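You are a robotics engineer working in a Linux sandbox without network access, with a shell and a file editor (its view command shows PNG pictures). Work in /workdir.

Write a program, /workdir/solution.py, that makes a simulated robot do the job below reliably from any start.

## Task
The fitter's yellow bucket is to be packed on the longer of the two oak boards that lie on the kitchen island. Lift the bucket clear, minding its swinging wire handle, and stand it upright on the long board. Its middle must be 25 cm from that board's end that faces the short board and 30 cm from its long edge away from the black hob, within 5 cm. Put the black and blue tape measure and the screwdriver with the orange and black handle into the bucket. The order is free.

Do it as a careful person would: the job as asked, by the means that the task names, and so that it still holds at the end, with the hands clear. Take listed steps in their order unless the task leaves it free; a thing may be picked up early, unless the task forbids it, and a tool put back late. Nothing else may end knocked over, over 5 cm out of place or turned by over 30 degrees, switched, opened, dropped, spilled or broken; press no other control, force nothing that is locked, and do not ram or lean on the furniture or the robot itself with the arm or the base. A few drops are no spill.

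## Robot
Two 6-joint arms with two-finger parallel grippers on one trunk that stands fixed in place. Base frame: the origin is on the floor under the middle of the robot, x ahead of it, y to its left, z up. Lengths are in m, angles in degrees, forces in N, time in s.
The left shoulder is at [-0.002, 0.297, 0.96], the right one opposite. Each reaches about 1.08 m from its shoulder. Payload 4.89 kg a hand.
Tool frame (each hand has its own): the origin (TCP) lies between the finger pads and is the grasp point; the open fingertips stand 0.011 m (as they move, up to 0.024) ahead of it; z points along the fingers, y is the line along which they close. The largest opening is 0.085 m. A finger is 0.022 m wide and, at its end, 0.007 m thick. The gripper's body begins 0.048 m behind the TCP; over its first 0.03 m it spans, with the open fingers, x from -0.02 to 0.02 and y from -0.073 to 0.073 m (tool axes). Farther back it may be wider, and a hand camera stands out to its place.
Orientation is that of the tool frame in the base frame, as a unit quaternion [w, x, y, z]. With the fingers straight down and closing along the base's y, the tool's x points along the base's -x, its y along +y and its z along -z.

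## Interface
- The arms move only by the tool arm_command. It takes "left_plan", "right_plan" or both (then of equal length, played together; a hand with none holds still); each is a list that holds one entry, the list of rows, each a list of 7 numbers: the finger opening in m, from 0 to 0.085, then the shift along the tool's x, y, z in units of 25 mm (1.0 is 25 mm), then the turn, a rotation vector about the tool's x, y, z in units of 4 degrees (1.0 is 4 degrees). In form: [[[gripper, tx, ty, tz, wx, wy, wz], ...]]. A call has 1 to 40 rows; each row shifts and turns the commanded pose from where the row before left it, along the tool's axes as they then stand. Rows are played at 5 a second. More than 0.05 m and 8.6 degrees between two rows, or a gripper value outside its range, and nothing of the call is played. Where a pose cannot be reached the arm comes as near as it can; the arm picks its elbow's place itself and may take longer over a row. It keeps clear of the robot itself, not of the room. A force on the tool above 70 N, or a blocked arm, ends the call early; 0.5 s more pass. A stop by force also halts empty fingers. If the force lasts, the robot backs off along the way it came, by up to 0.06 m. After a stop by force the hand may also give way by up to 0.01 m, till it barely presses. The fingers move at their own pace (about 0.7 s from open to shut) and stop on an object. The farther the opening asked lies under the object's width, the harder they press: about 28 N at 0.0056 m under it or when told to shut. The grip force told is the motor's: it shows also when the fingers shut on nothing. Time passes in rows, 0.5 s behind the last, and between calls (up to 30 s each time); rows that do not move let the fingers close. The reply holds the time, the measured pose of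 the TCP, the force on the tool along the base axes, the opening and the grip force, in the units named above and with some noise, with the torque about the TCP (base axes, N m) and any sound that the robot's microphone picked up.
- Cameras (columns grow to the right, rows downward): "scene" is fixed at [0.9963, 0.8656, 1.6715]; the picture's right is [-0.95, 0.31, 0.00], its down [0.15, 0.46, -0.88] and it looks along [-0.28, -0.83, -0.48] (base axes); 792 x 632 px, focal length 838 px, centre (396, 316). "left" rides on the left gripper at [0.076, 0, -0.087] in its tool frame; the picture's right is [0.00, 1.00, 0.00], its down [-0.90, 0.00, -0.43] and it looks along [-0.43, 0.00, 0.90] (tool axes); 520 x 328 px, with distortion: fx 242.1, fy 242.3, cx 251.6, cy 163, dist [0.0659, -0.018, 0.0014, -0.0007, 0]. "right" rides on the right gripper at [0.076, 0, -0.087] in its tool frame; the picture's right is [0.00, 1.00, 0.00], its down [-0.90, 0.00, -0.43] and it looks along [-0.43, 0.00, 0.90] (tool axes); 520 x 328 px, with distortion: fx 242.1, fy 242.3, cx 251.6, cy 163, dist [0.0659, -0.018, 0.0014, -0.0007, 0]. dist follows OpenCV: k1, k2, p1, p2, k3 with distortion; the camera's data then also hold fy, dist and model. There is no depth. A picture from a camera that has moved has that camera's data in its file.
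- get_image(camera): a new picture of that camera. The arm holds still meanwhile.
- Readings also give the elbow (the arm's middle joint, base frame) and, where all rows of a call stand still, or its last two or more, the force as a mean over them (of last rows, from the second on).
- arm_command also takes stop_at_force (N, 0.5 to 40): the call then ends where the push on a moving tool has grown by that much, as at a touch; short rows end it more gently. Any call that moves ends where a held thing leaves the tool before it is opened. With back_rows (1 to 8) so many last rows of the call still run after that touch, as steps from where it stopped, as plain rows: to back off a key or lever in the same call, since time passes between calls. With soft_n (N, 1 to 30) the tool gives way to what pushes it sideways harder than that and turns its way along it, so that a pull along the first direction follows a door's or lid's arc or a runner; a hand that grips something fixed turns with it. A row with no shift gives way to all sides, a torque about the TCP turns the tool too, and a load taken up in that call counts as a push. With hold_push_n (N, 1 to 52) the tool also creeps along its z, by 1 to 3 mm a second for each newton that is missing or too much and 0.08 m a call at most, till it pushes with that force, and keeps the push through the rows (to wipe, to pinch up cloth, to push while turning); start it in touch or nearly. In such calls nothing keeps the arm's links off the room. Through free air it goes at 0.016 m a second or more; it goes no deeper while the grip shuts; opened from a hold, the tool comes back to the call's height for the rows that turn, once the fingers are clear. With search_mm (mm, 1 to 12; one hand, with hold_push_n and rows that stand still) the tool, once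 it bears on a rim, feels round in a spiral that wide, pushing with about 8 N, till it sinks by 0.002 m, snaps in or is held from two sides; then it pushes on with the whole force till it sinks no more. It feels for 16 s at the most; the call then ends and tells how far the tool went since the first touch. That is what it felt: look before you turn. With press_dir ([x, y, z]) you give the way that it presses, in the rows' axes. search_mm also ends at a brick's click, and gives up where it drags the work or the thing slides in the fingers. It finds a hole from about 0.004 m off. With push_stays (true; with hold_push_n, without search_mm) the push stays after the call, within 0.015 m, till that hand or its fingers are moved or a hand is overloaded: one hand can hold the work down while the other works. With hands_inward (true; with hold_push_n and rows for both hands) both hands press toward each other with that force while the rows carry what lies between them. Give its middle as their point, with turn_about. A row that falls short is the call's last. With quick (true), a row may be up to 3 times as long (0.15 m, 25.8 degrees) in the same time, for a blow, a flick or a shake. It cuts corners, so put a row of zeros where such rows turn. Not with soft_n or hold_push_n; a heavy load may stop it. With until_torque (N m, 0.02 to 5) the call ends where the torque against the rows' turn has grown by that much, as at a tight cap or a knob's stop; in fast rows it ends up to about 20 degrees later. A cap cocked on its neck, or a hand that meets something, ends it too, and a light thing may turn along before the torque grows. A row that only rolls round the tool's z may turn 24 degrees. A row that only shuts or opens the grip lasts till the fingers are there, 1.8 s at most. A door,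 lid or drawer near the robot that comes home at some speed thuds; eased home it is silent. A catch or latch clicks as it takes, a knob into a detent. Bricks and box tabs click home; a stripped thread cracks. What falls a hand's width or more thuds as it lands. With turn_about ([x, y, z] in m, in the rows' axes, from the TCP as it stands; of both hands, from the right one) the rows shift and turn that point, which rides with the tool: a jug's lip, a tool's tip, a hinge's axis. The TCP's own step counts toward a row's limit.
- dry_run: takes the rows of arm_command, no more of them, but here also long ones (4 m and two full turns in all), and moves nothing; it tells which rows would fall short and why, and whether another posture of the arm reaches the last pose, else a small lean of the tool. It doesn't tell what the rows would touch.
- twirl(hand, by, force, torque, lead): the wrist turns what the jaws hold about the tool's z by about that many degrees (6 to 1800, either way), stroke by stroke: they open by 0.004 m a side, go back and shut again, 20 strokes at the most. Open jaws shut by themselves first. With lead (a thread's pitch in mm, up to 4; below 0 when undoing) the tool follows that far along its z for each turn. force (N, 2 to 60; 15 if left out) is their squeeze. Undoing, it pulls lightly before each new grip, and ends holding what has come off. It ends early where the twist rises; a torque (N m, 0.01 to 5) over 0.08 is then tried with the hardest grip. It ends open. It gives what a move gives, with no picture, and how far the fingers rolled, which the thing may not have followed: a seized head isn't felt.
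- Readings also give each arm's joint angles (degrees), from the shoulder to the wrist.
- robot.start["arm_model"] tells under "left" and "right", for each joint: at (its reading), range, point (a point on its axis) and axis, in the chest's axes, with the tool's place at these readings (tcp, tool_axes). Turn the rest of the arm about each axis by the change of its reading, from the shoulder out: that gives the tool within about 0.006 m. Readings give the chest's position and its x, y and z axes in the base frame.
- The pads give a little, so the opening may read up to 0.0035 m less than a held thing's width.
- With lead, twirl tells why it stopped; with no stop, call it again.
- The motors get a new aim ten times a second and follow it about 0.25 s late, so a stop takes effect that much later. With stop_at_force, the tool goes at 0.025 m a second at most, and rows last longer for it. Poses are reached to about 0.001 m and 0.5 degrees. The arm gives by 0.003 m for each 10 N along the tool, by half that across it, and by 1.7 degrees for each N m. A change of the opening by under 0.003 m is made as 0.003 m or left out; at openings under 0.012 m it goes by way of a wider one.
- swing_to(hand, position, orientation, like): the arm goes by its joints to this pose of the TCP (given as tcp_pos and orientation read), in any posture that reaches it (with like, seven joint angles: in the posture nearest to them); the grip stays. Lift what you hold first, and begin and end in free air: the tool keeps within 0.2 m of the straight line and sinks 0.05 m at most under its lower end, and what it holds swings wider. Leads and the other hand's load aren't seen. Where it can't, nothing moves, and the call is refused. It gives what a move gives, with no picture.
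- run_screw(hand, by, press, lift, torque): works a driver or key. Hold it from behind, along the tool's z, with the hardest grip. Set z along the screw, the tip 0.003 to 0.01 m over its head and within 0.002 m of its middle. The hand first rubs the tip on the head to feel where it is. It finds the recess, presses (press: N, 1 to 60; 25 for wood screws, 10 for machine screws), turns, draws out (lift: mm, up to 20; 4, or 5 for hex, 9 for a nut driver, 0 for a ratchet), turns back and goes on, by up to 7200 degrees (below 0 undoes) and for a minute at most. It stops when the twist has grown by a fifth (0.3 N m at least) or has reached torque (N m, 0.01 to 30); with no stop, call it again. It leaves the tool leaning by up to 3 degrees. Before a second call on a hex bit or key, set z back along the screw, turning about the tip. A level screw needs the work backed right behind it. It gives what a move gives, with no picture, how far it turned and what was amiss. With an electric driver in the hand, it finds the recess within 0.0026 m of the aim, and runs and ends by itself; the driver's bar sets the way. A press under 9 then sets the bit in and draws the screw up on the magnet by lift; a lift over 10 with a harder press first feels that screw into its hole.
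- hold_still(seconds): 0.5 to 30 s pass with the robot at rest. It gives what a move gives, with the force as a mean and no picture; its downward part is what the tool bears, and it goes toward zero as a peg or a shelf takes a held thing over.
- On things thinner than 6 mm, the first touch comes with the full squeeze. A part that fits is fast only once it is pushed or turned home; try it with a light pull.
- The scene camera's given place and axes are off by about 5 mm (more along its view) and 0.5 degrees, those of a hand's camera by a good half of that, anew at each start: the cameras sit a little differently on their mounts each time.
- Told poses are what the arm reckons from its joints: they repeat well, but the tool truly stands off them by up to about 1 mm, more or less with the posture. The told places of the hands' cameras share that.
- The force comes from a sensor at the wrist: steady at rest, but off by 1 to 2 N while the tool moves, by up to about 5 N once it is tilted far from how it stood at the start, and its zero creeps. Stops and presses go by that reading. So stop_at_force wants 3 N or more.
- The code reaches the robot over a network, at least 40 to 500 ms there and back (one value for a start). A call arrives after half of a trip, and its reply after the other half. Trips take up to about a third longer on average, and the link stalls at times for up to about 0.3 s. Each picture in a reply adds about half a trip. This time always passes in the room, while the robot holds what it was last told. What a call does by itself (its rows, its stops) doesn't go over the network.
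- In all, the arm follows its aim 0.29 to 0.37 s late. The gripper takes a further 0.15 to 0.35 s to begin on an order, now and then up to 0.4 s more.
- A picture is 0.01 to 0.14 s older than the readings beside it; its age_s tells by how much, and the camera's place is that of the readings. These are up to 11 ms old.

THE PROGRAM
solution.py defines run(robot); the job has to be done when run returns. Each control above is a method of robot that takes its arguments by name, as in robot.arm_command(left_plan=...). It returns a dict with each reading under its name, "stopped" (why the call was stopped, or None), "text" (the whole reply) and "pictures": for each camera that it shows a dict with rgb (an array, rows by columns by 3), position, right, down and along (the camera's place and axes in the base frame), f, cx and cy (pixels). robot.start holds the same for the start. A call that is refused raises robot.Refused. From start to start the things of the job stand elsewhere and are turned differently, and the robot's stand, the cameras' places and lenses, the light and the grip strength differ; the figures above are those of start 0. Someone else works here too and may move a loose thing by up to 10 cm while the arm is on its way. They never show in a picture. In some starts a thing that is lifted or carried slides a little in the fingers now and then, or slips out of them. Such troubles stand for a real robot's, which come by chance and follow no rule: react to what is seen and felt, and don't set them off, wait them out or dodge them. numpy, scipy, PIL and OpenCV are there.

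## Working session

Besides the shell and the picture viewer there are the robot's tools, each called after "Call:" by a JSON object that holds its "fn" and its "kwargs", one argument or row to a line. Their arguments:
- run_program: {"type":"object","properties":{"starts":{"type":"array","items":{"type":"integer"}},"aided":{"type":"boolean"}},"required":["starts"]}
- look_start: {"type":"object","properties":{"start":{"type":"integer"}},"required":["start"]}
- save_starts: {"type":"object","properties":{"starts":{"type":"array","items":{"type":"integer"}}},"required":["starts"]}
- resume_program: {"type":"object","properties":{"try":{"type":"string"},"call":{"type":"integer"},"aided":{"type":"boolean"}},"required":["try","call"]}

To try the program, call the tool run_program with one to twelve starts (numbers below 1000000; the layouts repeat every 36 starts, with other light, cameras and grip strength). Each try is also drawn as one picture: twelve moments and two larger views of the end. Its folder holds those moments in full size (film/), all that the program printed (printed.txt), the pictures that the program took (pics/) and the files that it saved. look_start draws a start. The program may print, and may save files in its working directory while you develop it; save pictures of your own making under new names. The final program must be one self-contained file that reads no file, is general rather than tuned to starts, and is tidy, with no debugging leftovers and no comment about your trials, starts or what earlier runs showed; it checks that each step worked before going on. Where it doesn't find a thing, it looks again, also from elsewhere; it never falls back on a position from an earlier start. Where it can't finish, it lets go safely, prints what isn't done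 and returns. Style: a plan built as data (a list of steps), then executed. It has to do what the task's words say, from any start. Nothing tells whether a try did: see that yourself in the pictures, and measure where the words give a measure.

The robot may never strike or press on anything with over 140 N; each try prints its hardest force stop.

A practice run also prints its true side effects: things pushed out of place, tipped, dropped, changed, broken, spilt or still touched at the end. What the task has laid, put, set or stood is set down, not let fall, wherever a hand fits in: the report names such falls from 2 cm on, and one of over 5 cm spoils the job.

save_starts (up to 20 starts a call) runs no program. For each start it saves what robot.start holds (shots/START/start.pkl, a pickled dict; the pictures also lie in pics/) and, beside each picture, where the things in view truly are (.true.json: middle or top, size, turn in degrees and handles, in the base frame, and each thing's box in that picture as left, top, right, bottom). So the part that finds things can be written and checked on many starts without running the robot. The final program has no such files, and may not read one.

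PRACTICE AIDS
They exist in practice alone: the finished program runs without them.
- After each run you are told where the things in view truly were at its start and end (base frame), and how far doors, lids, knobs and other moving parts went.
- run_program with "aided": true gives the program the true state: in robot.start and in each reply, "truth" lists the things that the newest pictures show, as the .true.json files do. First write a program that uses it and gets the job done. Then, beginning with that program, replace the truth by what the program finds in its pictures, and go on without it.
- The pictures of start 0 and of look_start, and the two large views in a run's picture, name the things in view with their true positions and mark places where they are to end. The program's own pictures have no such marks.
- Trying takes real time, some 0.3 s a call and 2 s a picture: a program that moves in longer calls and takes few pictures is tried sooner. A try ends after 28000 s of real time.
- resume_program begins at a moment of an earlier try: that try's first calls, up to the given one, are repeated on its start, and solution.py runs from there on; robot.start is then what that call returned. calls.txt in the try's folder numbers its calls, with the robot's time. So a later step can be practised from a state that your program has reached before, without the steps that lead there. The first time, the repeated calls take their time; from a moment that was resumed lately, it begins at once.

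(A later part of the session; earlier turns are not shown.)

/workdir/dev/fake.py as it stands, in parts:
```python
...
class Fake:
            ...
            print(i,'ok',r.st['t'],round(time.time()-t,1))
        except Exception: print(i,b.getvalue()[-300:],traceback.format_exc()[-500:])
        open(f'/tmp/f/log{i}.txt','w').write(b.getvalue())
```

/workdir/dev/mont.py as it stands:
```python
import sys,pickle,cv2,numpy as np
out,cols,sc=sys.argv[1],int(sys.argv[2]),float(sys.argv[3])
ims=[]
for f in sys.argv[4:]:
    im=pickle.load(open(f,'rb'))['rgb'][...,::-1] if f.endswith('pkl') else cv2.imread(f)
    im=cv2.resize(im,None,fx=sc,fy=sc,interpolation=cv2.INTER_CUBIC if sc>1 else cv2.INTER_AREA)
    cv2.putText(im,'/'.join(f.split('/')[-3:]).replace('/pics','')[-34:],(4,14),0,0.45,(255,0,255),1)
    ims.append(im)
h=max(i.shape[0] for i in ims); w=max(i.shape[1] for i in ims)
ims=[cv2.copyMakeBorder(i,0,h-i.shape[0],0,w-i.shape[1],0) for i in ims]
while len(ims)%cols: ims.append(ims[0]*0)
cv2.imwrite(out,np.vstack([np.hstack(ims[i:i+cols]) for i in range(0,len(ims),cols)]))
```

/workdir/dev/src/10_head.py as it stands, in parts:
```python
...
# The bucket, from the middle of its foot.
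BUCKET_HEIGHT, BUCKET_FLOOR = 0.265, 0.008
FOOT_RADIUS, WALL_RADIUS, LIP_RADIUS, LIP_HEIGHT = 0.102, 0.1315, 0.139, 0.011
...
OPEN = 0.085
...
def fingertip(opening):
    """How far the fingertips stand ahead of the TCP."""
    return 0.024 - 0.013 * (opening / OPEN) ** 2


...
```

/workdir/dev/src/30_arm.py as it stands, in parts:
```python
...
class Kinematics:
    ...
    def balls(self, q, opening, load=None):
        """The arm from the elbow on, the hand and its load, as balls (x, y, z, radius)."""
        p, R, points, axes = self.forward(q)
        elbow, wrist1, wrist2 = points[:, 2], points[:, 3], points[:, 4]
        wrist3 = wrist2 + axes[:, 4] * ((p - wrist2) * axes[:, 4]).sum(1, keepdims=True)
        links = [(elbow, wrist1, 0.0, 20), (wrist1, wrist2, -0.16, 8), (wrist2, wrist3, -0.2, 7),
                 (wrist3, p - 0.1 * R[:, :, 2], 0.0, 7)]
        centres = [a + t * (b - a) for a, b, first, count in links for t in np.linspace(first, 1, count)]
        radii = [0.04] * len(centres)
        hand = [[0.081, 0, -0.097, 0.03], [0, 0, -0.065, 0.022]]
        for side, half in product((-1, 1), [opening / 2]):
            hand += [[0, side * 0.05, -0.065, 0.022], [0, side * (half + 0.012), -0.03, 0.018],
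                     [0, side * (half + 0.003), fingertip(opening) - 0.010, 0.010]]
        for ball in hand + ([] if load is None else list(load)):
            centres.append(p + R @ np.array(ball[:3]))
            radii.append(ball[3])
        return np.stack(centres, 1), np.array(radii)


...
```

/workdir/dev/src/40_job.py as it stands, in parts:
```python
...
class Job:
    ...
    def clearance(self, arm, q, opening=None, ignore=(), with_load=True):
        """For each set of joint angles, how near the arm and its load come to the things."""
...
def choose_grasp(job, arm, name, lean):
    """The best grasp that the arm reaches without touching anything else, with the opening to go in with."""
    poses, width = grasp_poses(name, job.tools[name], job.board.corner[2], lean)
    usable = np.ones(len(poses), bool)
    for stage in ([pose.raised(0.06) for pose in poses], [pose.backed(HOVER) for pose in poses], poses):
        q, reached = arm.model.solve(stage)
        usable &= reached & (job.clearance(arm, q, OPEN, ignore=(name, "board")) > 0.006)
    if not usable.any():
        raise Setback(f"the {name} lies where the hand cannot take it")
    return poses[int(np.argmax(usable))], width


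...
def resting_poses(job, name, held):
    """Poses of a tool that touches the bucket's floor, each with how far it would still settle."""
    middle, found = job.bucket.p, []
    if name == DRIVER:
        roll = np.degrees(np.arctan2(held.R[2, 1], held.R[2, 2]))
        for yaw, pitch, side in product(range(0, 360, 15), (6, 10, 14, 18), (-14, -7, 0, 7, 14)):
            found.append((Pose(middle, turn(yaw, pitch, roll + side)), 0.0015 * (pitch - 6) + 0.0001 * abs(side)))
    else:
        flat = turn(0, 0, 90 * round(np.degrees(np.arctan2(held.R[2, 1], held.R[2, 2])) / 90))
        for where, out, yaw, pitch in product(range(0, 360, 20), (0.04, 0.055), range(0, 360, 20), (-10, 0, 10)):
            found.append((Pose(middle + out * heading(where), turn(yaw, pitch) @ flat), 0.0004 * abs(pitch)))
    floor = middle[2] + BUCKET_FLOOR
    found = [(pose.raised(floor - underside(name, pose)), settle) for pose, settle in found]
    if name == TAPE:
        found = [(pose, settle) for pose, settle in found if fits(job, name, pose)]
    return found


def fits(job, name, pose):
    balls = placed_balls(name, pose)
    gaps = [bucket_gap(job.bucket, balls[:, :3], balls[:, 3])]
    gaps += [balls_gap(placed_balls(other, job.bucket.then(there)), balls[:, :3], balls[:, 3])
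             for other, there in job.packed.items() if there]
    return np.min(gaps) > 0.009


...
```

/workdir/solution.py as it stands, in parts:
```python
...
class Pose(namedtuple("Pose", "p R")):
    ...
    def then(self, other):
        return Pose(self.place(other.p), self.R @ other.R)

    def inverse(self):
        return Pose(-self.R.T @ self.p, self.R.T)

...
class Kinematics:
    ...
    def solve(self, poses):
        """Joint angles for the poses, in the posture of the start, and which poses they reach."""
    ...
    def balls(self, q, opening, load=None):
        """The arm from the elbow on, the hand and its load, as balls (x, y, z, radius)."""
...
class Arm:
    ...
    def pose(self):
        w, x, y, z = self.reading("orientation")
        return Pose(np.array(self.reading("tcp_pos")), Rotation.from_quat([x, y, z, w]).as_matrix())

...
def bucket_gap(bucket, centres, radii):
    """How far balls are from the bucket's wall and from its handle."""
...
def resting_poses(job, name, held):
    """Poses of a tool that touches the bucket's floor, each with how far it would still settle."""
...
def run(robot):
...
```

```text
11 ght ['pick_up', 'pack', '<module>'] {'bucket': ([0.665, -0.185, 1.034], 30, 0, [0.904, 1.169]), 'tape m': ([0.675, -0.665, 0.934], -22, 1, [0.904, 0.971]), 'cross ': ([0.665, -0.185, 0.937], 15, 0, [0.904, 0.935])}
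  t 164.6 right [0.6815, -0.6676, 0.9602] F [0, 0, -5] M [0.0, 0.0, 0.0] w 0.031 {} 
 rkdir/solution.py", line 786, in run
    print('==',f.__name__,a); f(job,*a)
                              ~^^^^^^^^
  File "/workdir/solution.py", line 607, in pack
    above, inside, bottom = way_into_bucket(job, arm, name)
                            ~~~~~~~~~~~~~~~^^^^^^^^^^^^^^^^
  File "/workdir/solution.py", line 597, in way_into_bucket
    raise Setback(f"the hand finds no way into the bucket with the {name}")
solution.Setback: the hand finds no way into the bucket with the tape measure

12 ght ['pick_up', 'pack', '<module>'] {'bucket': ([0.665, -0.235, 1.034], 20, 0, [0.904, 1.169]), 'tape m': ([0.675, -0.715, 0.934], -26, 1, [0.904, 0.971]), 'cross ': ([0.665, -0.235, 0.937], 15, 0, [0.904, 0.935])}
  t 162.8 right [0.6813, -0.7181, 0.9602] F [0, 0, -5] M [0.0, 0.0, 0.0] w 0.031 {} 
 rkdir/solution.py", line 786, in run
    print('==',f.__name__,a); f(job,*a)
                              ~^^^^^^^^
  File "/workdir/solution.py", line 607, in pack
    above, inside, bottom = way_into_bucket(job, arm, name)
                            ~~~~~~~~~~~~~~~^^^^^^^^^^^^^^^^
  File "/workdir/solution.py", line 597, in way_into_bucket
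    raise Setback(f"the hand finds no way into the bucket with the {name}")
solution.Setback: the hand finds no way into the bucket with the tape measure

13 right ['pick_up', 'pack', '<module>'] {'bucket': ([0.715, -0.195, 1.034], 30, 0, [0.904, 1.169]), 'tape m': ([0.725, -0.765, 0.934], -27, 1, [0.904, 0.971]), 'cross ': ([0.715, -0.195, 0.937], 15, 0, [0.904, 0.935])}
  t 161.5 right [0.729, -0.767, 0.9597] F [0, 0, -5] M [0.0, 0.0, 0.0] w 0.031 {} 
 rkdir/solution.py", line 786, in run
    print('==',f.__name__,a); f(job,*a)
                              ~^^^^^^^^
  File "/workdir/solution.py", line 607, in pack
    above, inside, bottom = way_into_bucket(job, arm, name)
                            ~~~~~~~~~~~~~~~^^^^^^^^^^^^^^^^
  File "/workdir/solution.py", line 597, in way_into_bucket
    raise Setback(f"the hand finds no way into the bucket with the {name}")
solution.Setback: the hand finds no way into the bucket with the tape measure

14 75, 0.9572] F [0, 0, 0] M [0.0, 0.0, 0.0] w 0.085 {} 
  pic 286 right ['lay_aside', '<module>'] {'bucket': ([0.85, 0.29, 1.036], 0, 0, [0.904, 1.169]), 'tape m': ([0.725, -0.715, 0.934], -24, 1, [0.904, 0.971]), 'cross ': ([0.79, -0.398, 0.919], 168, 0, [0.904, 0.935])}
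== lay_aside ['screwdriver']
 dir/solution.py", line 786, in run
    print('==',f.__name__,a); f(job,*a)
                              ~^^^^^^^^
  File "/workdir/solution.py", line 525, in lay_aside
    width = pick_up(job, arm, name, 0)
  File "/workdir/solution.py", line 478, in pick_up
    job.travel(arm, grasp.backed(HOVER))
    ~~~~~~~~~~^^^^^^^^^^^^^^^^^^^^^^^^^^
  File "/workdir/solution.py", line 394, in travel
    raise Setback(f"the {arm.side} hand has no free way")
solution.Setback: the right hand has no free way

15 ight ['pick_up', 'pack', '<module>'] {'bucket': ([0.665, -0.235, 1.034], 20, 0, [0.904, 1.169]), 'tape m': ([0.675, -0.715, 0.934], -26, 1, [0.904, 0.971]), 'cross ': ([0.665, -0.235, 0.937], 0, 0, [0.904, 0.935])}
  t 162.3 right [0.6813, -0.7181, 0.9602] F [0, 0, -5] M [0.0, 0.0, 0.0] w 0.031 {} 
 rkdir/solution.py", line 786, in run
    print('==',f.__name__,a); f(job,*a)
                              ~^^^^^^^^
  File "/workdir/solution.py", line 607, in pack
    above, inside, bottom = way_into_bucket(job, arm, name)
                            ~~~~~~~~~~~~~~~^^^^^^^^^^^^^^^^
  File "/workdir/solution.py", line 597, in way_into_bucket
    raise Setback(f"the hand finds no way into the bucket with the {name}")
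solution.Setback: the hand finds no way into the bucket with the tape measure

16 ght ['pick_up', 'pack', '<module>'] {'bucket': ([0.715, -0.185, 1.034], 30, 0, [0.904, 1.169]), 'tape m': ([0.725, -0.665, 0.934], -20, 1, [0.904, 0.971]), 'cross ': ([0.715, -0.185, 0.937], 15, 0, [0.904, 0.935])}
  t 169.0 right [0.7316, -0.6674, 0.9603] F [0, 0, -5] M [0.0, 0.0, 0.0] w 0.031 {} 
 rkdir/solution.py", line 786, in run
    print('==',f.__name__,a); f(job,*a)
                              ~^^^^^^^^
  File "/workdir/solution.py", line 607, in pack
    above, inside, bottom = way_into_bucket(job, arm, name)
                            ~~~~~~~~~~~~~~~^^^^^^^^^^^^^^^^
  File "/workdir/solution.py", line 597, in way_into_bucket
    raise Setback(f"the hand finds no way into the bucket with the {name}")
solution.Setback: the hand finds no way into the bucket with the tape measure

17 ght ['pick_up', 'pack', '<module>'] {'bucket': ([0.665, -0.185, 1.034], 30, 0, [0.904, 1.169]), 'tape m': ([0.675, -0.665, 0.934], -22, 1, [0.904, 0.971]), 'cross ': ([0.665, -0.185, 0.937], 15, 0, [0.904, 0.935])}
  t 163.8 right [0.6815, -0.6677, 0.9602] F [0, 0, -5] M [0.0, 0.0, 0.0] w 0.031 {} 
 rkdir/solution.py", line 786, in run
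    print('==',f.__name__,a); f(job,*a)
                              ~^^^^^^^^
  File "/workdir/solution.py", line 607, in pack
    above, inside, bottom = way_into_bucket(job, arm, name)
                            ~~~~~~~~~~~~~~~^^^^^^^^^^^^^^^^
  File "/workdir/solution.py", line 597, in way_into_bucket
    raise Setback(f"the hand finds no way into the bucket with the {name}")
solution.Setback: the hand finds no way into the bucket with the tape measure
```

```bash
cd /workdir; sed -i 's/print(i,b.getvalue()\[-300:\],traceback.format_exc()\[-500:\])/print(i,[l for l in b.getvalue().split("\\n") if l.startswith("==")][-1:],traceback.format_exc().strip().split("\\n")[-1]); open(f"\/tmp\/f\/err{i}.txt","w").write(traceback.format_exc())/' dev/fake.py
cat > dev/t.py <<'E'
import sys,os,io,contextlib; sys.path[:0]=['/workdir','/workdir/dev']; os.chdir('/tmp/f')
import solution as S, fake, numpy as np
orig=S.way_into_bucket
def w(job,arm,name):
    if name==S.TAPE:
        o=S.resting_poses(job,name,arm.pose.then(arm.in_hand))
        h=[p.then(arm.in_hand.inverse()) for p,_ in o]
        q,ok=arm.model.solve(h); print(len(o),ok.sum(),file=sys.stderr)
        c,r=arm.model.balls(q,0.046); g=S.bucket_gap(job.bucket,c,r)
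        m=np.where(ok,g.min(1),-1)
        for i in np.argsort(-m)[:6]: print(np.round(h[i].p-job.bucket.p,3),np.round(h[i].R[:,2],2),round(h[i].yaw),round(m[i],4),g[i].argmin(),file=sys.stderr)
        sys.exit()
    return orig(job,arm,name)
S.way_into_bucket=w
with contextlib.redirect_stdout(io.StringIO()): S.run(fake.Fake(0))
E
python3 dev/t.py
```

```text
328 294
[-0.013 -0.035  0.068] [-0.26  0.   -0.97] -180 0.0051 44
[0.012 0.035 0.068] [-0.2   0.17 -0.97] 140 0.0051 47
[-0.    -0.037  0.068] [-0.24 -0.09 -0.97] -160 0.0051 44
[-0.031 -0.035  0.069] [-0.42  0.   -0.91] -180 0.0042 44
[-0.001  0.047  0.069] [-0.32  0.27 -0.91] 140 0.0042 47
[-0.017 -0.044  0.069] [-0.4  -0.14 -0.91] -160 0.0041 44
```

```bash
cd /workdir; python3 - <<'E'
import re
f='dev/src/30_arm.py'; s=open(f).read()
a=s.index("        hand = [[0.081"); b=s.index("        for ball in hand +")
s=s[:a]+'''        hand = [[0.081, 0, -0.097, 0.03], [0, 0, -0.065, 0.022]]
        for side in (-1, 1):
            hand += [[0, side * 0.03, -0.068, 0.02], [0, side * (0.048 + 0.13 * opening), -0.066, 0.014],
                     [0, side * (0.017 + opening / 2), -0.022, 0.015],
                     [0, side * (0.001 + opening / 2), fingertip(opening) - 0.010, 0.010]]
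'''+s[b:]
open(f,'w').write(s)
f='dev/src/40_job.py'; s=open(f).read()
s=s.replace("product(range(0, 360, 20), (0.04, 0.055), range(0, 360, 20), (-10, 0, 10))","product(range(0, 360, 15), (0.03, 0.04, 0.05), range(0, 360, 15), (-8, 0, 8))").replace("return np.min(gaps) > 0.009","return np.min(gaps) > 0.008")
open(f,'w').write(s)
E
cat dev/src/10_head.py dev/src/30_arm.py dev/src/40_job.py dev/aid.py > solution.py; python3 dev/t.py; python3 dev/fake.py 0 1 2 13 14; grep -v pic /tmp/f/log14.txt | tail -3 | cut -c1-200
```

```text
0 ok 235.7 1.9
1 ok 241.9 1.9
2 ok 225.8 1.8
13 ok 231.6 1.8
14 ["== lay_aside ['screwdriver']"] solution.Setback: the right hand has no free way
  t 37.4 right [0.7306, -0.7175, 0.9572] F [0, 0, -5] M [0.0, 0.0, 0.0] w 0.031 {'stop_at_force': 4} 
  t 38.5 right [0.7306, -0.7175, 0.9572] F [0, 0, 0] M [0.0, 0.0, 0.0] w 0.085 {} 
== lay_aside ['screwdriver']602 550
[-0.016 -0.038  0.069] [-0.34 -0.2  -0.92] -150 0.0148 42
[-0.005 -0.041  0.069] [-0.28 -0.28 -0.92] -135 0.0148 42
[-0.01  -0.032  0.069] [-0.38 -0.1  -0.92] -165 0.0144 34
[-0.001 -0.033  0.069] [-0.34 -0.2  -0.92] -150 0.0144 34
[0.007 0.033 0.069] [-0.28  0.28 -0.92] 135 0.0144 34
[ 0.005 -0.041  0.069] [-0.2  -0.34 -0.92] -120 0.0126 20
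```

```bash
cd /workdir; python3 - <<'E'
f='dev/src/40_job.py'; s=open(f).read()
s=s.replace('''        usable &= reached & (job.clearance(arm, q, OPEN, ignore=(name, "board")) > 0.006)
''','''        usable &= reached & (np.abs(q[:, 5]) < np.radians(158))
        usable &= job.clearance(arm, q, OPEN, ignore=(name, "board")) > 0.006
''')
open(f,'w').write(s)
E
cat dev/src/10_head.py dev/src/30_arm.py dev/src/40_job.py dev/aid.py > solution.py; python3 dev/fake.py $(seq 0 17) | tr '\n' ';'
```

```text
0 ok 235.3 1.9;1 ok 241.9 1.9;2 ok 225.8 1.8;3 ok 228.0 1.8;4 ok 241.0 1.8;5 ok 230.7 1.9;6 ok 228.6 1.9;7 ok 234.2 1.8;8 ok 227.9 1.9;9 ok 230.7 1.8;10 ok 229.5 1.8;11 ok 233.8 1.8;12 ok 231.6 1.8;13 ok 231.6 1.9;14 ok 245.2 2.0;15 ok 231.9 1.8;16 ok 242.7 1.9;17 ok 233.0 1.8;
```

Call:
{"fn": "run_program", "kwargs": {
  "starts": [0],
  "aided": true
}}

```text
start 0: the program ran to its end; ended at 303 s after 102 calls; force stops 0; side effects: none; picture: runs/008_start0/film.png
truly, at the start (base frame, m): bucket middle [0.8, 0.24, 1.036], turned 0.0 degrees; long oak board top [0.85, -0.566, 0.904], turned -90.0 degrees; tape measure middle [0.757, -0.282, 0.937], turned -43.0 degrees; cross screwdriver middle [0.621, -0.429, 0.919], turned 171.0 degrees
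truly, at the end (base frame, m): bucket middle [0.817, -0.286, 1.036], turned 23.0 degrees; long oak board top [0.85, -0.566, 0.904], turned -90.0 degrees; tape measure middle [0.795, -0.252, 0.941], turned -14.0 degrees
truly, parts that move: bucket handle turns from 93 (shut) to -93 (open) degrees: 93 at the start, 93 to 93 on the way, 93 at the end

  t 244.2 right [0.651, -0.2264, 0.9691] F [1.2, 0.1, -2.3] M [-0.01, 0.08, 0.05] w 0.0319 {'stop_at_force': 4} 
  t 246.0 right [0.6509, -0.2263, 0.9689] F [0.4, -0.1, 0.1] M [0.03, 0.01, 0.03] w 0.0464 {} 
  t 256.4 right [0.6595, -0.2587, 1.2329] F [0.8, 0.9, -0.1] M [-0.13, 0.11, 0.02] w 0.0851 {} 
  pic 21 right ['view', 'look_into_bucket', 'pack'] {'bucket': ([0.662, -0.258, 1.036], 23.0, 0, [0.904, 1.169]), 'tape m': ([0.639, -0.223, 0.941], -14.0, 1, [0.908, 0.975]), 'cross ': ([0.662, -0.259, 0.932], 17.0, 18, [0.9, 0.965])}
== carry_bucket [array([ 0.815, -0.285,  0.904])]
  pic 22 right ['take_bucket', 'carry_bucket', '<module>'] {'bucket': ([0.662, -0.258, 1.036], 23.0, 0, [0.904, 1.169]), 'tape m': ([0.639, -0.223, 0.941], -14.0, 1, [0.908, 0.975]), 'cross ': ([0.662, -0.259, 0.932], 17.0, 18, [0.9, 0.965])}
  t 263.0 right [0.5281, -0.2173, 1.2009] F [1.1, 0.6, -0.3] M [-0.09, 0.15, -0.05] w 0.0604 {} 
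  t 267.6 right [0.5374, -0.2199, 1.1276] F [-0.3, 1.1, 0.4] M [-0.15, -0.05, -0.03] w 0.0604 {'stop_at_force': 6} 
  pic 23 right ['take_bucket', 'carry_bucket', '<module>'] {'bucket': ([0.662, -0.258, 1.036], 23.0, 0, [0.904, 1.169]), 'tape m': ([0.639, -0.223, 0.941], -14.0, 1, [0.908, 0.975]), 'cross ': ([0.662, -0.259, 0.932], 17.0, 18, [0.9, 0.965])}
  t 270.5 right [0.537, -0.2198, 1.1275] F [-1.0, 1.5, 0.5] M [-0.12, 0.28, -0.06] w 0.016 {} 
  t 282.8 right [0.6901, -0.2467, 1.1274] F [0.1, 0.8, 0.4] M [0.05, 0.84, -0.04] w 0.016 {'stop_at_force': 10} 
  t 285.8 right [0.6896, -0.2468, 1.1279] F [0.3, 1.3, 0.3] M [-0.18, 0.05, -0.04] w 0.06 {} 
  t 294.5 right [0.6773, -0.3095, 1.3911] F [-1.0, 2.1, 0.0] M [-0.28, -0.14, -0.15] w 0.0847 {} 
  pic 24 right ['view', 'locate_bucket', 'carry_bucket'] {'bucket': ([0.817, -0.286, 1.036], 23.0, 0, [0.904, 1.169]), 'tape m': ([0.795, -0.252, 0.941], -14.0, 1, [0.908, 0.975]), 'cross ': ([0.817, -0.288, 0.932], 17.0, 23, [0.899, 0.965])}
== look_into_bucket []
  pic 25 right ['view', 'look_into_bucket', '<module>'] {'bucket': ([0.817, -0.286, 1.036], 23.0, 0, [0.904, 1.169]), 'tape m': ([0.795, -0.252, 0.941], -14.0, 1, [0.908, 0.975]), 'cross ': ([0.817, -0.288, 0.932], 17.0, 23, [0.899, 0.965])}
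== park [<<run_path>.Arm object at 0x7fc0a9bb1bd0>]
  pic 26 scene ['<module>', '_run_code', '_run_module_as_main'] {'bucket': ([0.817, -0.286, 1.036], 23.0, 0, [0.904, 1.169]), 'tape m': ([0.795, -0.252, 0.941], -14.0, 1, [0.908, 0.975]), 'cross ': ([0.817, -0.288, 0.932], 17.0, 23, [0.899, 0.965])}
```

```bash
cd /workdir; ls runs dev dev/src; cat > dev/show.py <<'E'
import sys,re
# compact view of a run's log: only the things that changed
last={}
for l in open(sys.argv[1]+'/printed.txt'):
    l=l.rstrip()
    m=re.match(r"\s+pic (\d+) (\w+) (\[.*?\]) (\{.*\})",l)
    if m:
        T=eval(m[4]); ch={k:v for k,v in T.items() if last.get(k)!=v}; last.update(T)
        if ch: print(' pic',m[1],m[3].split("'")[1],*[f'{k}{v}' for k,v in ch.items()])
    else: print(l.replace("'stop_at_force': ",'')[:150])
E
python3 dev/show.py runs/008_start0 | grep -v 'w 0.085. {}' | cut -c1-190
```

```text
dev:
aid.py
base.py
cam.py
fake.py
fitb.py
inb.py
inb2.py
kin.py
m.png
mont.py
sheet.py
sheet0.png
sheet1.png
src
t.py

dev/src:
10_head.py
30_arm.py
40_job.py

runs:
002_start1
003_start0
004_start1
005_start1
006_start2
007_start0
008_start0
 pic 0 <module> bucket([0.8, 0.24, 1.036], 0.0, 0, [0.904, 1.169]) tape m([0.757, -0.282, 0.937], -43.0, 1, [0.904, 0.971]) cross ([0.621, -0.429, 0.919], 171.0, 0, [0.904, 0.935])
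== lay_aside ['tape measure']
  t 23.1 right [0.7574, -0.2815, 0.9582] F [0.0, -0.1, 0.2] M [0.0, 0.0, 0.01] w 0.0851 {5}
  t 25.7 right [0.7573, -0.2816, 0.9583] F [0.6, -0.2, -0.1] M [0.05, 0.03, -0.02] w 0.0319 {}
  t 37.2 right [0.6748, -0.7646, 0.9782] F [-0.4, 0.5, -2.8] M [-0.06, -0.06, 0.0] w 0.0319 {4}
  t 40.8 right [0.6754, -0.7643, 0.9583] F [0.1, 0.5, -2.4] M [-0.04, 0.0, 0.0] w 0.0319 {4} stopped in row 12 (right hand): the force on the tool cha
 pic 6 lay_aside tape m([0.676, -0.765, 0.937], -29.0, 1, [0.904, 0.971])
== lay_aside ['screwdriver']
  t 55.3 right [0.666, -0.4359, 0.9301] F [0.9, 0.4, 0.7] M [-0.06, 0.12, -0.02] w 0.0851 {5}
  t 58.0 right [0.6661, -0.4359, 0.9302] F [0.9, 0.0, 0.9] M [0.0, 0.11, -0.02] w 0.0333 {}
  t 70.9 right [0.6808, -0.5658, 0.9504] F [0.0, 0.4, -0.2] M [-0.07, 0.03, 0.01] w 0.0333 {4}
  t 74.1 right [0.6814, -0.5649, 0.9304] F [0.4, 0.0, 0.3] M [-0.01, 0.05, -0.01] w 0.0333 {4} stopped in row 11 (right hand): the force on the tool c
 pic 9 lay_aside cross ([0.726, -0.575, 0.919], -13.0, 0, [0.904, 0.935])
== carry_bucket [array([ 0.665, -0.255,  0.904])]
  t 92.6 left [0.6915, 0.3307, 1.2009] F [0.4, -0.1, 0.3] M [0.01, 0.06, -0.01] w 0.0604 {}
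  t 97.2 left [0.7003, 0.323, 1.1272] F [-0.1, 0.2, 0.4] M [-0.01, 0.0, 0.0] w 0.0604 {6}
  t 100.1 left [0.7004, 0.323, 1.1274] F [0.6, 0.4, 0.3] M [0.08, 0.21, 0.09] w 0.016 {}
  t 118.8 left [0.5431, -0.2109, 1.1274] F [-0.6, 0.7, 3.1] M [0.18, 0.59, -0.02] w 0.016 {10}
  t 122.5 left [0.5426, -0.2103, 1.1265] F [0.3, -0.1, 0.3] M [0.02, 0.03, 0.0] w 0.06 {}
 pic 12 view bucket([0.668, -0.257, 1.036], 19.0, 0, [0.904, 1.169])
== <lambda> []
== pack ['screwdriver']
  t 156.9 right [0.6849, -0.565, 0.9317] F [0.3, -0.2, -0.2] M [0.03, 0.03, 0.01] w 0.0851 {5}
  t 159.6 right [0.6849, -0.565, 0.9318] F [-0.1, 0.3, -0.1] M [-0.04, -0.01, 0.02] w 0.0333 {}
 pic 16 pack cross ([0.669, -0.256, 1.22], 14.0, 15, [1.18, 1.261])
  t 180.7 right [0.6306, -0.267, 1.0288] F [0.9, 0.1, -1.8] M [0.0, 0.18, 0.01] w 0.0333 {5}
  t 184.0 right [0.6307, -0.2662, 0.9809] F [1.1, -0.3, -0.8] M [0.04, 0.16, -0.01] w 0.0333 {5}
  t 187.2 right [0.632, -0.2664, 0.9617] F [1.6, -0.4, -0.4] M [0.07, 0.18, 0.0] w 0.0333 {4}
  t 189.0 right [0.6324, -0.2662, 0.9635] F [1.4, -1.0, -0.6] M [0.13, 0.19, -0.04] w 0.0452 {}
 pic 17 view bucket([0.662, -0.258, 1.036], 23.0, 0, [0.904, 1.169]) cross ([0.662, -0.259, 0.933], 17.0, 17, [0.901, 0.964])
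== pack ['tape measure']
  t 211.4 right [0.6815, -0.7683, 0.9598] F [0.3, 0.3, 0.0] M [-0.02, 0.04, 0.04] w 0.0851 {5}
  t 214.2 right [0.6815, -0.7683, 0.9599] F [0.6, -0.4, -0.1] M [0.09, 0.06, 0.05] w 0.0319 {}
 pic 20 pack tape m([0.643, -0.223, 1.232], -15.0, 8, [1.193, 1.27])
  t 237.6 right [0.65, -0.2256, 1.0378] F [0.4, -0.2, -2.4] M [0.02, -0.01, 0.03] w 0.0319 {5}
  t 240.9 right [0.6494, -0.2256, 0.9893] F [0.7, 0.3, -2.5] M [-0.03, 0.01, 0.08] w 0.0319 {5}
  t 244.2 right [0.651, -0.2264, 0.9691] F [1.2, 0.1, -2.3] M [-0.01, 0.08, 0.05] w 0.0319 {4}
  t 246.0 right [0.6509, -0.2263, 0.9689] F [0.4, -0.1, 0.1] M [0.03, 0.01, 0.03] w 0.0464 {}
 pic 21 view tape m([0.639, -0.223, 0.941], -14.0, 1, [0.908, 0.975]) cross ([0.662, -0.259, 0.932], 17.0, 18, [0.9, 0.965])
== carry_bucket [array([ 0.815, -0.285,  0.904])]
  t 263.0 right [0.5281, -0.2173, 1.2009] F [1.1, 0.6, -0.3] M [-0.09, 0.15, -0.05] w 0.0604 {}
  t 267.6 right [0.5374, -0.2199, 1.1276] F [-0.3, 1.1, 0.4] M [-0.15, -0.05, -0.03] w 0.0604 {6}
  t 270.5 right [0.537, -0.2198, 1.1275] F [-1.0, 1.5, 0.5] M [-0.12, 0.28, -0.06] w 0.016 {}
  t 282.8 right [0.6901, -0.2467, 1.1274] F [0.1, 0.8, 0.4] M [0.05, 0.84, -0.04] w 0.016 {10}
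  t 285.8 right [0.6896, -0.2468, 1.1279] F [0.3, 1.3, 0.3] M [-0.18, 0.05, -0.04] w 0.06 {}
  t 294.5 right [0.6773, -0.3095, 1.3911] F [-1.0, 2.1, 0.0] M [-0.28, -0.14, -0.15] w 0.0847 {}
 pic 24 view bucket([0.817, -0.286, 1.036], 23.0, 0, [0.904, 1.169]) tape m([0.795, -0.252, 0.941], -14.0, 1, [0.908, 0.975]) cross ([0.817, -0.288, 0.932], 17.0, 23, [0.899, 0.965])
== look_into_bucket []
== park [<<run_path>.Arm object at 0x7fc0a9bb1bd0>]
```

```bash
cd /workdir; sed -i "s/im=pickle.load(open(f,'rb'))\['rgb'\]\[...,::-1\] if/im=(lambda d:d.get('pic',d))(pickle.load(open(f,'rb')))['rgb'][...,::-1] if/" dev/mont.py; cd runs/008_start0; python3 ../../dev/mont.py ../../dev/m.png 4 0.76 $(for i in 2 3 4 5 7 8 10 11 12 13 15 16 17 20 21 22 23 24 25 0; do printf "v%03d.pkl " $i; done)
```

```text
(no output)
```

View /workdir/dev/m.png

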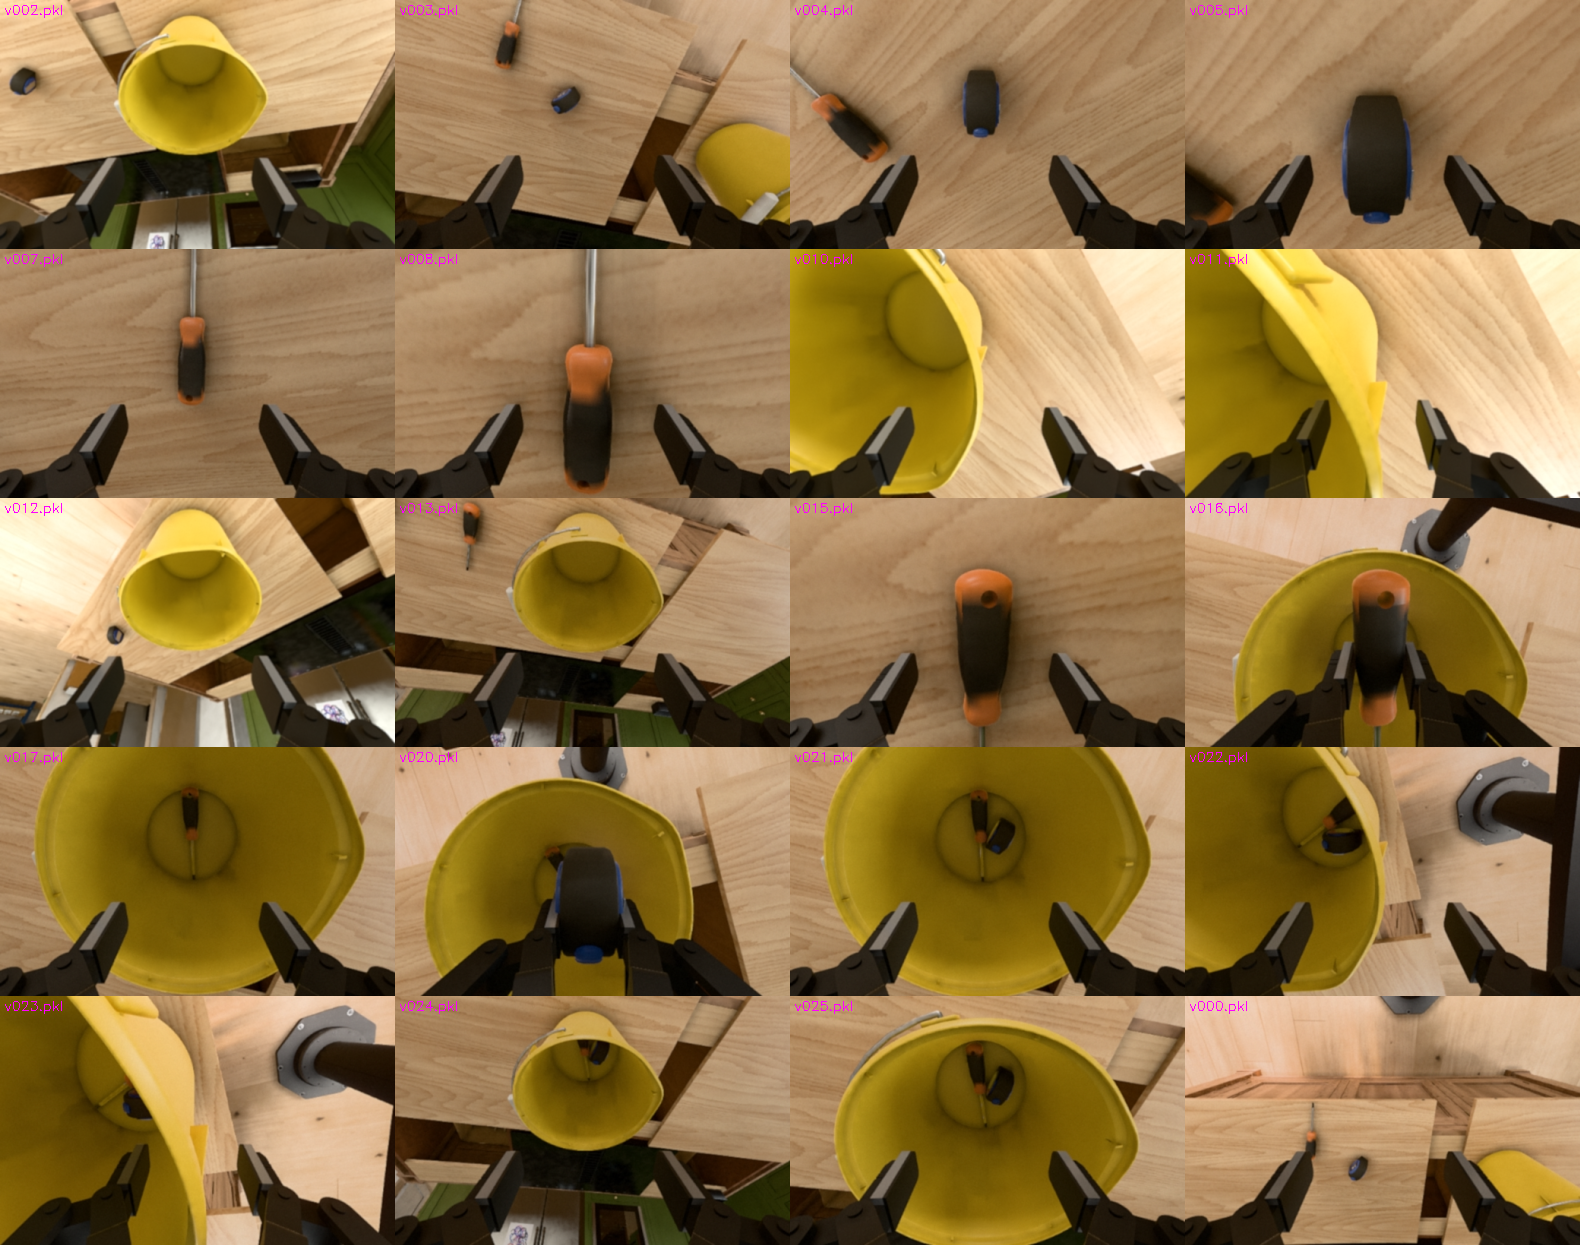

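```bash
cd /workdir; sed -i 's/BUCKET_FLOOR = 0.265, 0.008/BUCKET_FLOOR = 0.265, 0.004/' dev/src/10_head.py
python3 - <<'E'
f='/workdir/dev/aid.py'; s=open(f).read()
s=s.replace("LOG=[]\n","LOG=[]\nimport builtins\ndef print(*a): \n    with open('log.txt','a') as f: builtins.print(*a,file=f)\n")
open(f,'w').write(s)
E
sed -i "s#'/printed.txt'#'/log.txt'#" dev/show.py; cp runs/008_start0/printed.txt runs/008_start0/log.txt 2>/dev/null
cat dev/src/10_head.py dev/src/30_arm.py dev/src/40_job.py dev/aid.py > solution.py
```

```text
(no output)
```

Call:
{"fn": "run_program", "kwargs": {
  "starts": [1,2,4,5,8,10,11,12,14],
  "aided": true
}}

```text
start 1: the program ran to its end; ended at 271 s after 104 calls; force stops 0; side effects: none; picture: runs/009_start1/film.png
truly, at the start (base frame, m): bucket middle [0.85, 0.34, 1.036], turned 0.0 degrees; long oak board top [0.9, -0.466, 0.904], turned -90.0 degrees; tape measure middle [0.7, -0.12, 0.937], turned 161.0 degrees; cross screwdriver middle [0.716, -0.236, 0.919], turned -147.0 degrees
truly, at the end (base frame, m): bucket middle [0.87, -0.184, 1.036], turned 33.0 degrees; long oak board top [0.9, -0.466, 0.904], turned -90.0 degrees; tape measure middle [0.856, -0.148, 0.941], turned -29.0 degrees
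truly, parts that move: bucket handle turns from 93 (shut) to -93 (open) degrees: 93 at the start, 93 to 93 on the way, 93 at the end

start 2: the program crashed; ended at 166 s after 70 calls; force stops 0; side effects: none; picture: runs/009_start2/film.png
truly, at the start (base frame, m): bucket middle [0.8, 0.34, 1.036], turned 0.0 degrees; long oak board top [0.85, -0.466, 0.904], turned -90.0 degrees; tape measure middle [0.74, 0.02, 0.937], turned 96.0 degrees; cross screwdriver middle [0.626, -0.375, 0.919], turned 43.0 degrees
truly, at the end (base frame, m): bucket middle [0.668, -0.188, 1.036], turned 23.0 degrees; long oak board top [0.85, -0.466, 0.904], turned -90.0 degrees; tape measure middle [0.674, -0.667, 0.937], turned -22.0 degrees; cross screwdriver middle [0.723, -0.519, 0.912], turned 8.0 degrees; long oak shelf board middle [0.862, -0.466, 0.895], turned -90.0 degrees; bucket handle middle [0.72, -0.31, 1.142], turned to 93.0 degrees (shut 93.0, open -93.0)
truly, parts that move: bucket handle turns from 93 (shut) to -93 (open) degrees: 93 at the start, 93 to 93 on the way, 93 at the end
Traceback (most recent call last):
  File "solution.py", line 791, in run
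    print('==',f.__name__,a); f(job,*a)
                              ~^^^^^^^^
  File "solution.py", line 610, in pack
    job.travel(arm, above, 0.03)
    ~~~~~~~~~~^^^^^^^^^^^^^^^^^^
  File "solution.py", line 397, in travel
    raise Setback(f"the {arm.side} hand was halted on its way")
<run_path>.Setback: the right hand was halted on its way

start 4: the program ran to its end; ended at 303 s after 107 calls; force stops 0; side effects: none; picture: runs/009_start4/film.png
truly, at the start (base frame, m): bucket middle [0.85, 0.29, 1.036], turned 0.0 degrees; long oak board top [0.9, -0.516, 0.904], turned -90.0 degrees; tape measure middle [0.615, -0.035, 0.937], turned -127.0 degrees; cross screwdriver middle [0.721, -0.382, 0.919], turned 132.0 degrees
truly, at the end (base frame, m): bucket middle [0.87, -0.233, 1.036], turned 33.0 degrees; long oak board top [0.9, -0.516, 0.904], turned -90.0 degrees; tape measure middle [0.842, -0.19, 0.941], turned -28.0 degrees
truly, parts that move: bucket handle turns from 93 (shut) to -93 (open) degrees: 93 at the start, 93 to 93 on the way, 93 at the end

start 5: the program ran to its end; ended at 286 s after 107 calls; force stops 0; side effects: none; picture: runs/009_start5/film.png
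truly, at the start (base frame, m): bucket middle [0.8, 0.24, 1.036], turned 0.0 degrees; long oak board top [0.85, -0.566, 0.904], turned -90.0 degrees; tape measure middle [0.564, -0.146, 0.937], turned -109.0 degrees; cross screwdriver middle [0.7, -0.426, 0.919], turned 13.0 degrees
truly, at the end (base frame, m): bucket middle [0.819, -0.285, 1.036], turned 25.0 degrees; long oak board top [0.85, -0.566, 0.904], turned -90.0 degrees; tape measure middle [0.791, -0.242, 0.941], turned -28.0 degrees
truly, parts that move: bucket handle turns from 93 (shut) to -93 (open) degrees: 93 at the start, 93 to 93 on the way, 93 at the end

start 8: the program ran to its end; ended at 268 s after 102 calls; force stops 0; side effects: none; picture: runs/009_start8/film.png
truly, at the start (base frame, m): bucket middle [0.8, 0.24, 1.036], turned 0.0 degrees; long oak board top [0.85, -0.566, 0.904], turned -90.0 degrees; tape measure middle [0.705, -0.146, 0.937], turned 52.0 degrees; cross screwdriver middle [0.655, -0.363, 0.919], turned -57.0 degrees
truly, at the end (base frame, m): bucket middle [0.82, -0.285, 1.036], turned 18.0 degrees; long oak board top [0.85, -0.566, 0.904], turned -90.0 degrees; tape measure middle [0.808, -0.324, 0.941], turned 31.0 degrees
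truly, parts that move: bucket handle turns from 93 (shut) to -93 (open) degrees: 93 at the start, 93 to 93 on the way, 93 at the end

start 10: the program ran to its end; ended at 283 s after 102 calls; force stops 0; side effects: none; picture: runs/009_start10/film.png
truly, at the start (base frame, m): bucket middle [0.8, 0.29, 1.036], turned 0.0 degrees; long oak board top [0.85, -0.516, 0.904], turned -90.0 degrees; tape measure middle [0.818, -0.096, 0.937], turned 130.0 degrees; cross screwdriver middle [0.683, -0.373, 0.919], turned -97.0 degrees
truly, at the end (base frame, m): bucket middle [0.819, -0.235, 1.036], turned 21.0 degrees; long oak board top [0.85, -0.516, 0.904], turned -90.0 degrees; tape measure middle [0.791, -0.192, 0.941], turned -28.0 degrees
truly, parts that move: bucket handle turns from 93 (shut) to -93 (open) degrees: 93 at the start, 93 to 93 on the way, 93 at the end

start 11: the program crashed; ended at 25 s after 14 calls; force stops 0; side effects: none; picture: runs/009_start11/film.png
truly, at the start (base frame, m): bucket middle [0.8, 0.34, 1.036], turned 0.0 degrees; long oak board top [0.85, -0.466, 0.904], turned -90.0 degrees; tape measure middle [0.801, -0.034, 0.937], turned -69.0 degrees; cross screwdriver middle [0.611, -0.006, 0.919], turned -75.0 degrees
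truly, at the end (base frame, m): bucket middle [0.8, 0.34, 1.036], turned 0.0 degrees; long oak board top [0.85, -0.466, 0.904], turned -90.0 degrees; tape measure middle [0.802, -0.034, 0.937], turned -69.0 degrees; cross screwdriver middle [0.611, -0.006, 0.919], turned -75.0 degrees; bucket handle middle [0.8, 0.207, 1.142], turned to 93.0 degrees (shut 93.0, open -93.0)
truly, parts that move: bucket handle turns from 93 (shut) to -93 (open) degrees: 93 at the start, 93 to 93 on the way, 93 at the end
Traceback (most recent call last):
  File "solution.py", line 791, in run
    print('==',f.__name__,a); f(job,*a)
                              ~^^^^^^^^
  File "solution.py", line 527, in lay_aside
    width = pick_up(job, arm, name, 0)
  File "solution.py", line 497, in pick_up
    check_hold(arm, width)
    ~~~~~~~~~~^^^^^^^^^^^^
  File "solution.py", line 520, in check_hold
    raise Setback(f"the {arm.holding} has slipped out of the {arm.side} hand")
<run_path>.Setback: the tape measure has slipped out of the right hand

start 12: the program ran to its end; ended at 277 s after 109 calls; force stops 0; side effects: none; picture: runs/009_start12/film.png
truly, at the start (base frame, m): bucket middle [0.8, 0.29, 1.036], turned 0.0 degrees; long oak board top [0.85, -0.516, 0.904], turned -90.0 degrees; tape measure middle [0.696, -0.106, 0.937], turned 179.0 degrees; cross screwdriver middle [0.614, -0.404, 0.919], turned -35.0 degrees
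truly, at the end (base frame, m): bucket middle [0.821, -0.229, 1.036], turned 27.0 degrees; long oak board top [0.85, -0.516, 0.904], turned -90.0 degrees; tape measure middle [0.794, -0.189, 0.941], turned -26.0 degrees
truly, parts that move: bucket handle turns from 93 (shut) to -93 (open) degrees: 93 at the start, 93 to 93 on the way, 93 at the end

start 14: the program crashed; ended at 46 s after 19 calls; force stops 0; side effects: none; picture: runs/009_start14/film.png
truly, at the start (base frame, m): bucket middle [0.85, 0.29, 1.036], turned 0.0 degrees; long oak board top [0.9, -0.516, 0.904], turned -90.0 degrees; tape measure middle [0.909, -0.05, 0.937], turned -166.0 degrees; cross screwdriver middle [0.79, -0.398, 0.919], turned 168.0 degrees
truly, at the end (base frame, m): bucket middle [0.85, 0.29, 1.036], turned 0.0 degrees; long oak board top [0.9, -0.516, 0.904], turned -90.0 degrees; tape measure middle [0.724, -0.715, 0.937], turned -24.0 degrees; cross screwdriver middle [0.79, -0.398, 0.919], turned 168.0 degrees; long oak shelf board middle [0.912, -0.516, 0.895], turned -90.0 degrees
truly, parts that move: bucket handle turns from 93 (shut) to -93 (open) degrees: 93 at the start, 93 to 93 on the way, 93 at the end
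Traceback (most recent call last):
  File "solution.py", line 791, in run
    print('==',f.__name__,a); f(job,*a)
                              ~^^^^^^^^
  File "solution.py", line 544, in lay_aside
    arm.move(arm.pose.backed(HOVER), stride=0.025)
    ~~~~~~~~^^^^^^^^^^^^^^^^^^^^^^^^^^^^^^^^^^^^^^
  File "solution.py", line 291, in move
    raise Setback(f"the {self.side} hand cannot reach that far")
<run_path>.Setback: the right hand cannot reach that far
```

```bash
cd /workdir; for s in 2 11 14; do echo "#### $s"; python3 dev/show.py runs/009_start$s | tail -6 | cut -c1-230; tail -3 runs/009_start$s/log.txt | grep -o 'stopped.*'; done; echo; for s in 1 4 5 8 10 12; do echo "#### $s"; python3 dev/show.py runs/009_start$s | grep -E '^ pic|^==' | cut -c1-150 | awk '/^==/{printf "\n%s:", $2; next} {printf " [%s]", $0}' | sed 's/, \[0.904, 1.169\]//g; s/, \[0.904, 0.9[0-9]*\]//g' | grep -E 'pick_up|take_b|pack' | cut -c1-420; done
```

```text
#### 2
 pic 14 view bucket([0.668, -0.188, 1.036], 23.0, 0, [0.904, 1.169])
== <lambda> []
== pack ['screwdriver']
  t 160.0 right [0.6812, -0.471, 0.932] F [-0.2, -0.2, 0.8] M [0.05, -0.04, -0.01] w 0.0853 {5}
  t 163.1 right [0.6811, -0.471, 0.9321] F [-0.7, -0.4, 1.3] M [0.09, -0.09, -0.01] w 0.0336 {}
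  t 166.2 right [0.6814, -0.4709, 0.9828] F [0.0, -0.7, 0.3] M [0.11, -0.02, -0.03] w 0.0 {} stopped in row 1 (right hand): the held thing left the to
stopped in row 1 (right hand): the held thing left the tool; the commanded pose is now the measured one
#### 11
 pic 0 <module> bucket([0.8, 0.34, 1.036], 0.0, 0, [0.904, 1.169]) tape m([0.801, -0.034, 0.937], -69.0, 1, [0.904, 0.971]) cross ([0.611, -0.006, 0.919], -75.0, 0, [0.904, 0.935])
== lay_aside ['tape measure']
  t 21.7 right [0.8016, -0.0337, 0.9587] F [-0.5, -0.3, 0.7] M [0.05, -0.07, 0.01] w 0.0852 {5}
  t 23.8 right [0.8016, -0.0337, 0.9583] F [-0.8, -0.4, 0.6] M [0.12, -0.04, 0.01] w 0.032 {}
  t 25.4 right [0.8012, -0.0339, 1.0086] F [-0.1, -0.3, -0.1] M [0.05, 0.0, -0.02] w 0.0 {} stopped in row 5 (right hand): the held thing left the too
stopped in row 5 (right hand): the held thing left the tool; the commanded pose is now the measured one
#### 14
== lay_aside ['tape measure']
  t 22.5 right [0.9028, -0.0514, 0.9605] F [-0.2, 1.1, 0.3] M [-0.15, 0.0, -0.04] w 0.0852 {5}
  t 24.9 right [0.9027, -0.0516, 0.9602] F [0.0, 1.4, 0.9] M [-0.2, -0.14, -0.04] w 0.032 {}
  t 40.6 right [0.7308, -0.7175, 0.9799] F [0.8, -0.5, -2.5] M [0.06, 0.09, 0.01] w 0.032 {4}
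  t 43.9 right [0.7305, -0.7174, 0.9603] F [0.4, -0.5, -2.3] M [0.05, 0.03, 0.0] w 0.032 {4} stopped in row 12 (right hand): the force on the tool cha
  t 46.2 right [0.7305, -0.7174, 0.9602] F [0.7, -0.5, 0.4] M [0.06, 0.08, 0.0] w 0.0852 {}
stopped in row 12 (right hand): the force on the tool changed by as much as was asked; the commanded pose now 

#### 1
pack: [ pic 16 pack cross ([0.723, -0.182, 1.207], 15.0, 5, [1.183, 1.231])] [ pic 17 view bucket([0.715, -0.186, 1.036], 33.0, 0) cross ([0.716, -0.188, 0.93], 15.0, 6)]
pack: [ pic 20 pack tape m([0.713, -0.15, 1.232], -30.0, 9, [1.193, 1.272])] [ pic 21 view bucket([0.717, -0.186, 1.036], 32.0, 0) tape m([0.704, -0.15, 0.941], -29.0, 1, [0.908, 0.975]) cross ([0.717, -0.187, 0.]
#### 4
carry_bucket: [ pic 10 take_bucket bucket([0.786, 0.307, 1.036], 9.0, 0)] [ pic 14 view bucket([0.718, -0.206, 1.036], 28.0, 0)]
pack: [ pic 18 pack cross ([0.719, -0.204, 1.206], 14.0, 5, [1.182, 1.23])] [ pic 19 view bucket([0.713, -0.208, 1.036], 32.0, 0) cross ([0.713, -0.209, 0.932], 16.0, 8)]
pack: [ pic 22 pack tape m([0.696, -0.169, 1.232], -30.0, 10, [1.193, 1.271]) cross ([0.713, -0.209, 0.932], 16.0, 7)] [ pic 23 view bucket([0.714, -0.207, 1.036], 31.0, 0) tape m([0.687, -0.164, 0.941], -29.0, 1, [0.908, 0.975]) cross ([0.714, -0.209, 0]
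#### 5
lay_aside: [ pic 8 pick_up cross ([0.62, -0.396, 0.919], 13.0, 0)] [ pic 11 lay_aside cross ([0.725, -0.575, 0.919], -13.0, 0)]
pack: [ pic 18 pack cross ([0.667, -0.256, 1.22], 15.0, 14, [1.18, 1.26])] [ pic 19 view bucket([0.663, -0.257, 1.036], 24.0, 0) cross ([0.662, -0.258, 0.932], 18.0, 22, [0.9, 0.965])]
pack: [ pic 22 pack tape m([0.64, -0.214, 1.232], -30.0, 8, [1.193, 1.27])] [ pic 23 view bucket([0.662, -0.257, 1.036], 24.0, 0) tape m([0.634, -0.214, 0.941], -29.0, 1, [0.908, 0.975]) cross ([0.661, -0.255, 0]
#### 8
pack: [ pic 16 pack cross ([0.667, -0.256, 1.221], 1.0, 15, [1.179, 1.262])] [ pic 17 view bucket([0.67, -0.257, 1.036], 18.0, 0) cross ([0.669, -0.255, 0.927], -1.0, 23, [0.898, 0.956])]
pack: [ pic 20 pack tape m([0.664, -0.295, 1.227], 30.0, 1, [1.193, 1.262])] [ pic 21 view bucket([0.67, -0.259, 1.036], 17.0, 0) tape m([0.658, -0.298, 0.941], 31.0, 1, [0.908, 0.975]) cross ([0.67, -0.256, 0.92]
#### 10
pack: [ pic 16 pack cross ([0.668, -0.235, 1.221], 15.0, 15, [1.18, 1.261])] [ pic 17 view bucket([0.667, -0.238, 1.036], 21.0, 0) cross ([0.667, -0.238, 0.932], 16.0, 17, [0.901, 0.964])]
pack: [ pic 20 pack tape m([0.641, -0.194, 1.229], -30.0, 8, [1.191, 1.268])] [ pic 21 view tape m([0.639, -0.195, 0.941], -29.0, 1, [0.908, 0.975]) cross ([0.667, -0.238, 0.931], 17.0, 21, [0.9, 0.963])]
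#### 12
pack: [ pic 16 pack cross ([0.669, -0.236, 1.22], 14.0, 15, [1.178, 1.262])] [ pic 17 view bucket([0.664, -0.239, 1.036], 22.0, 0) cross ([0.664, -0.239, 0.932], 15.0, 25, [0.899, 0.965])]
pack: [ pic 20 pack tape m([0.639, -0.197, 1.231], -30.0, 8, [1.192, 1.269])] [ pic 21 view bucket([0.665, -0.238, 1.036], 21.0, 0) tape m([0.639, -0.195, 0.941], -31.0, 1, [0.908, 0.975]) cross ([0.665, -0.239, 0]
```

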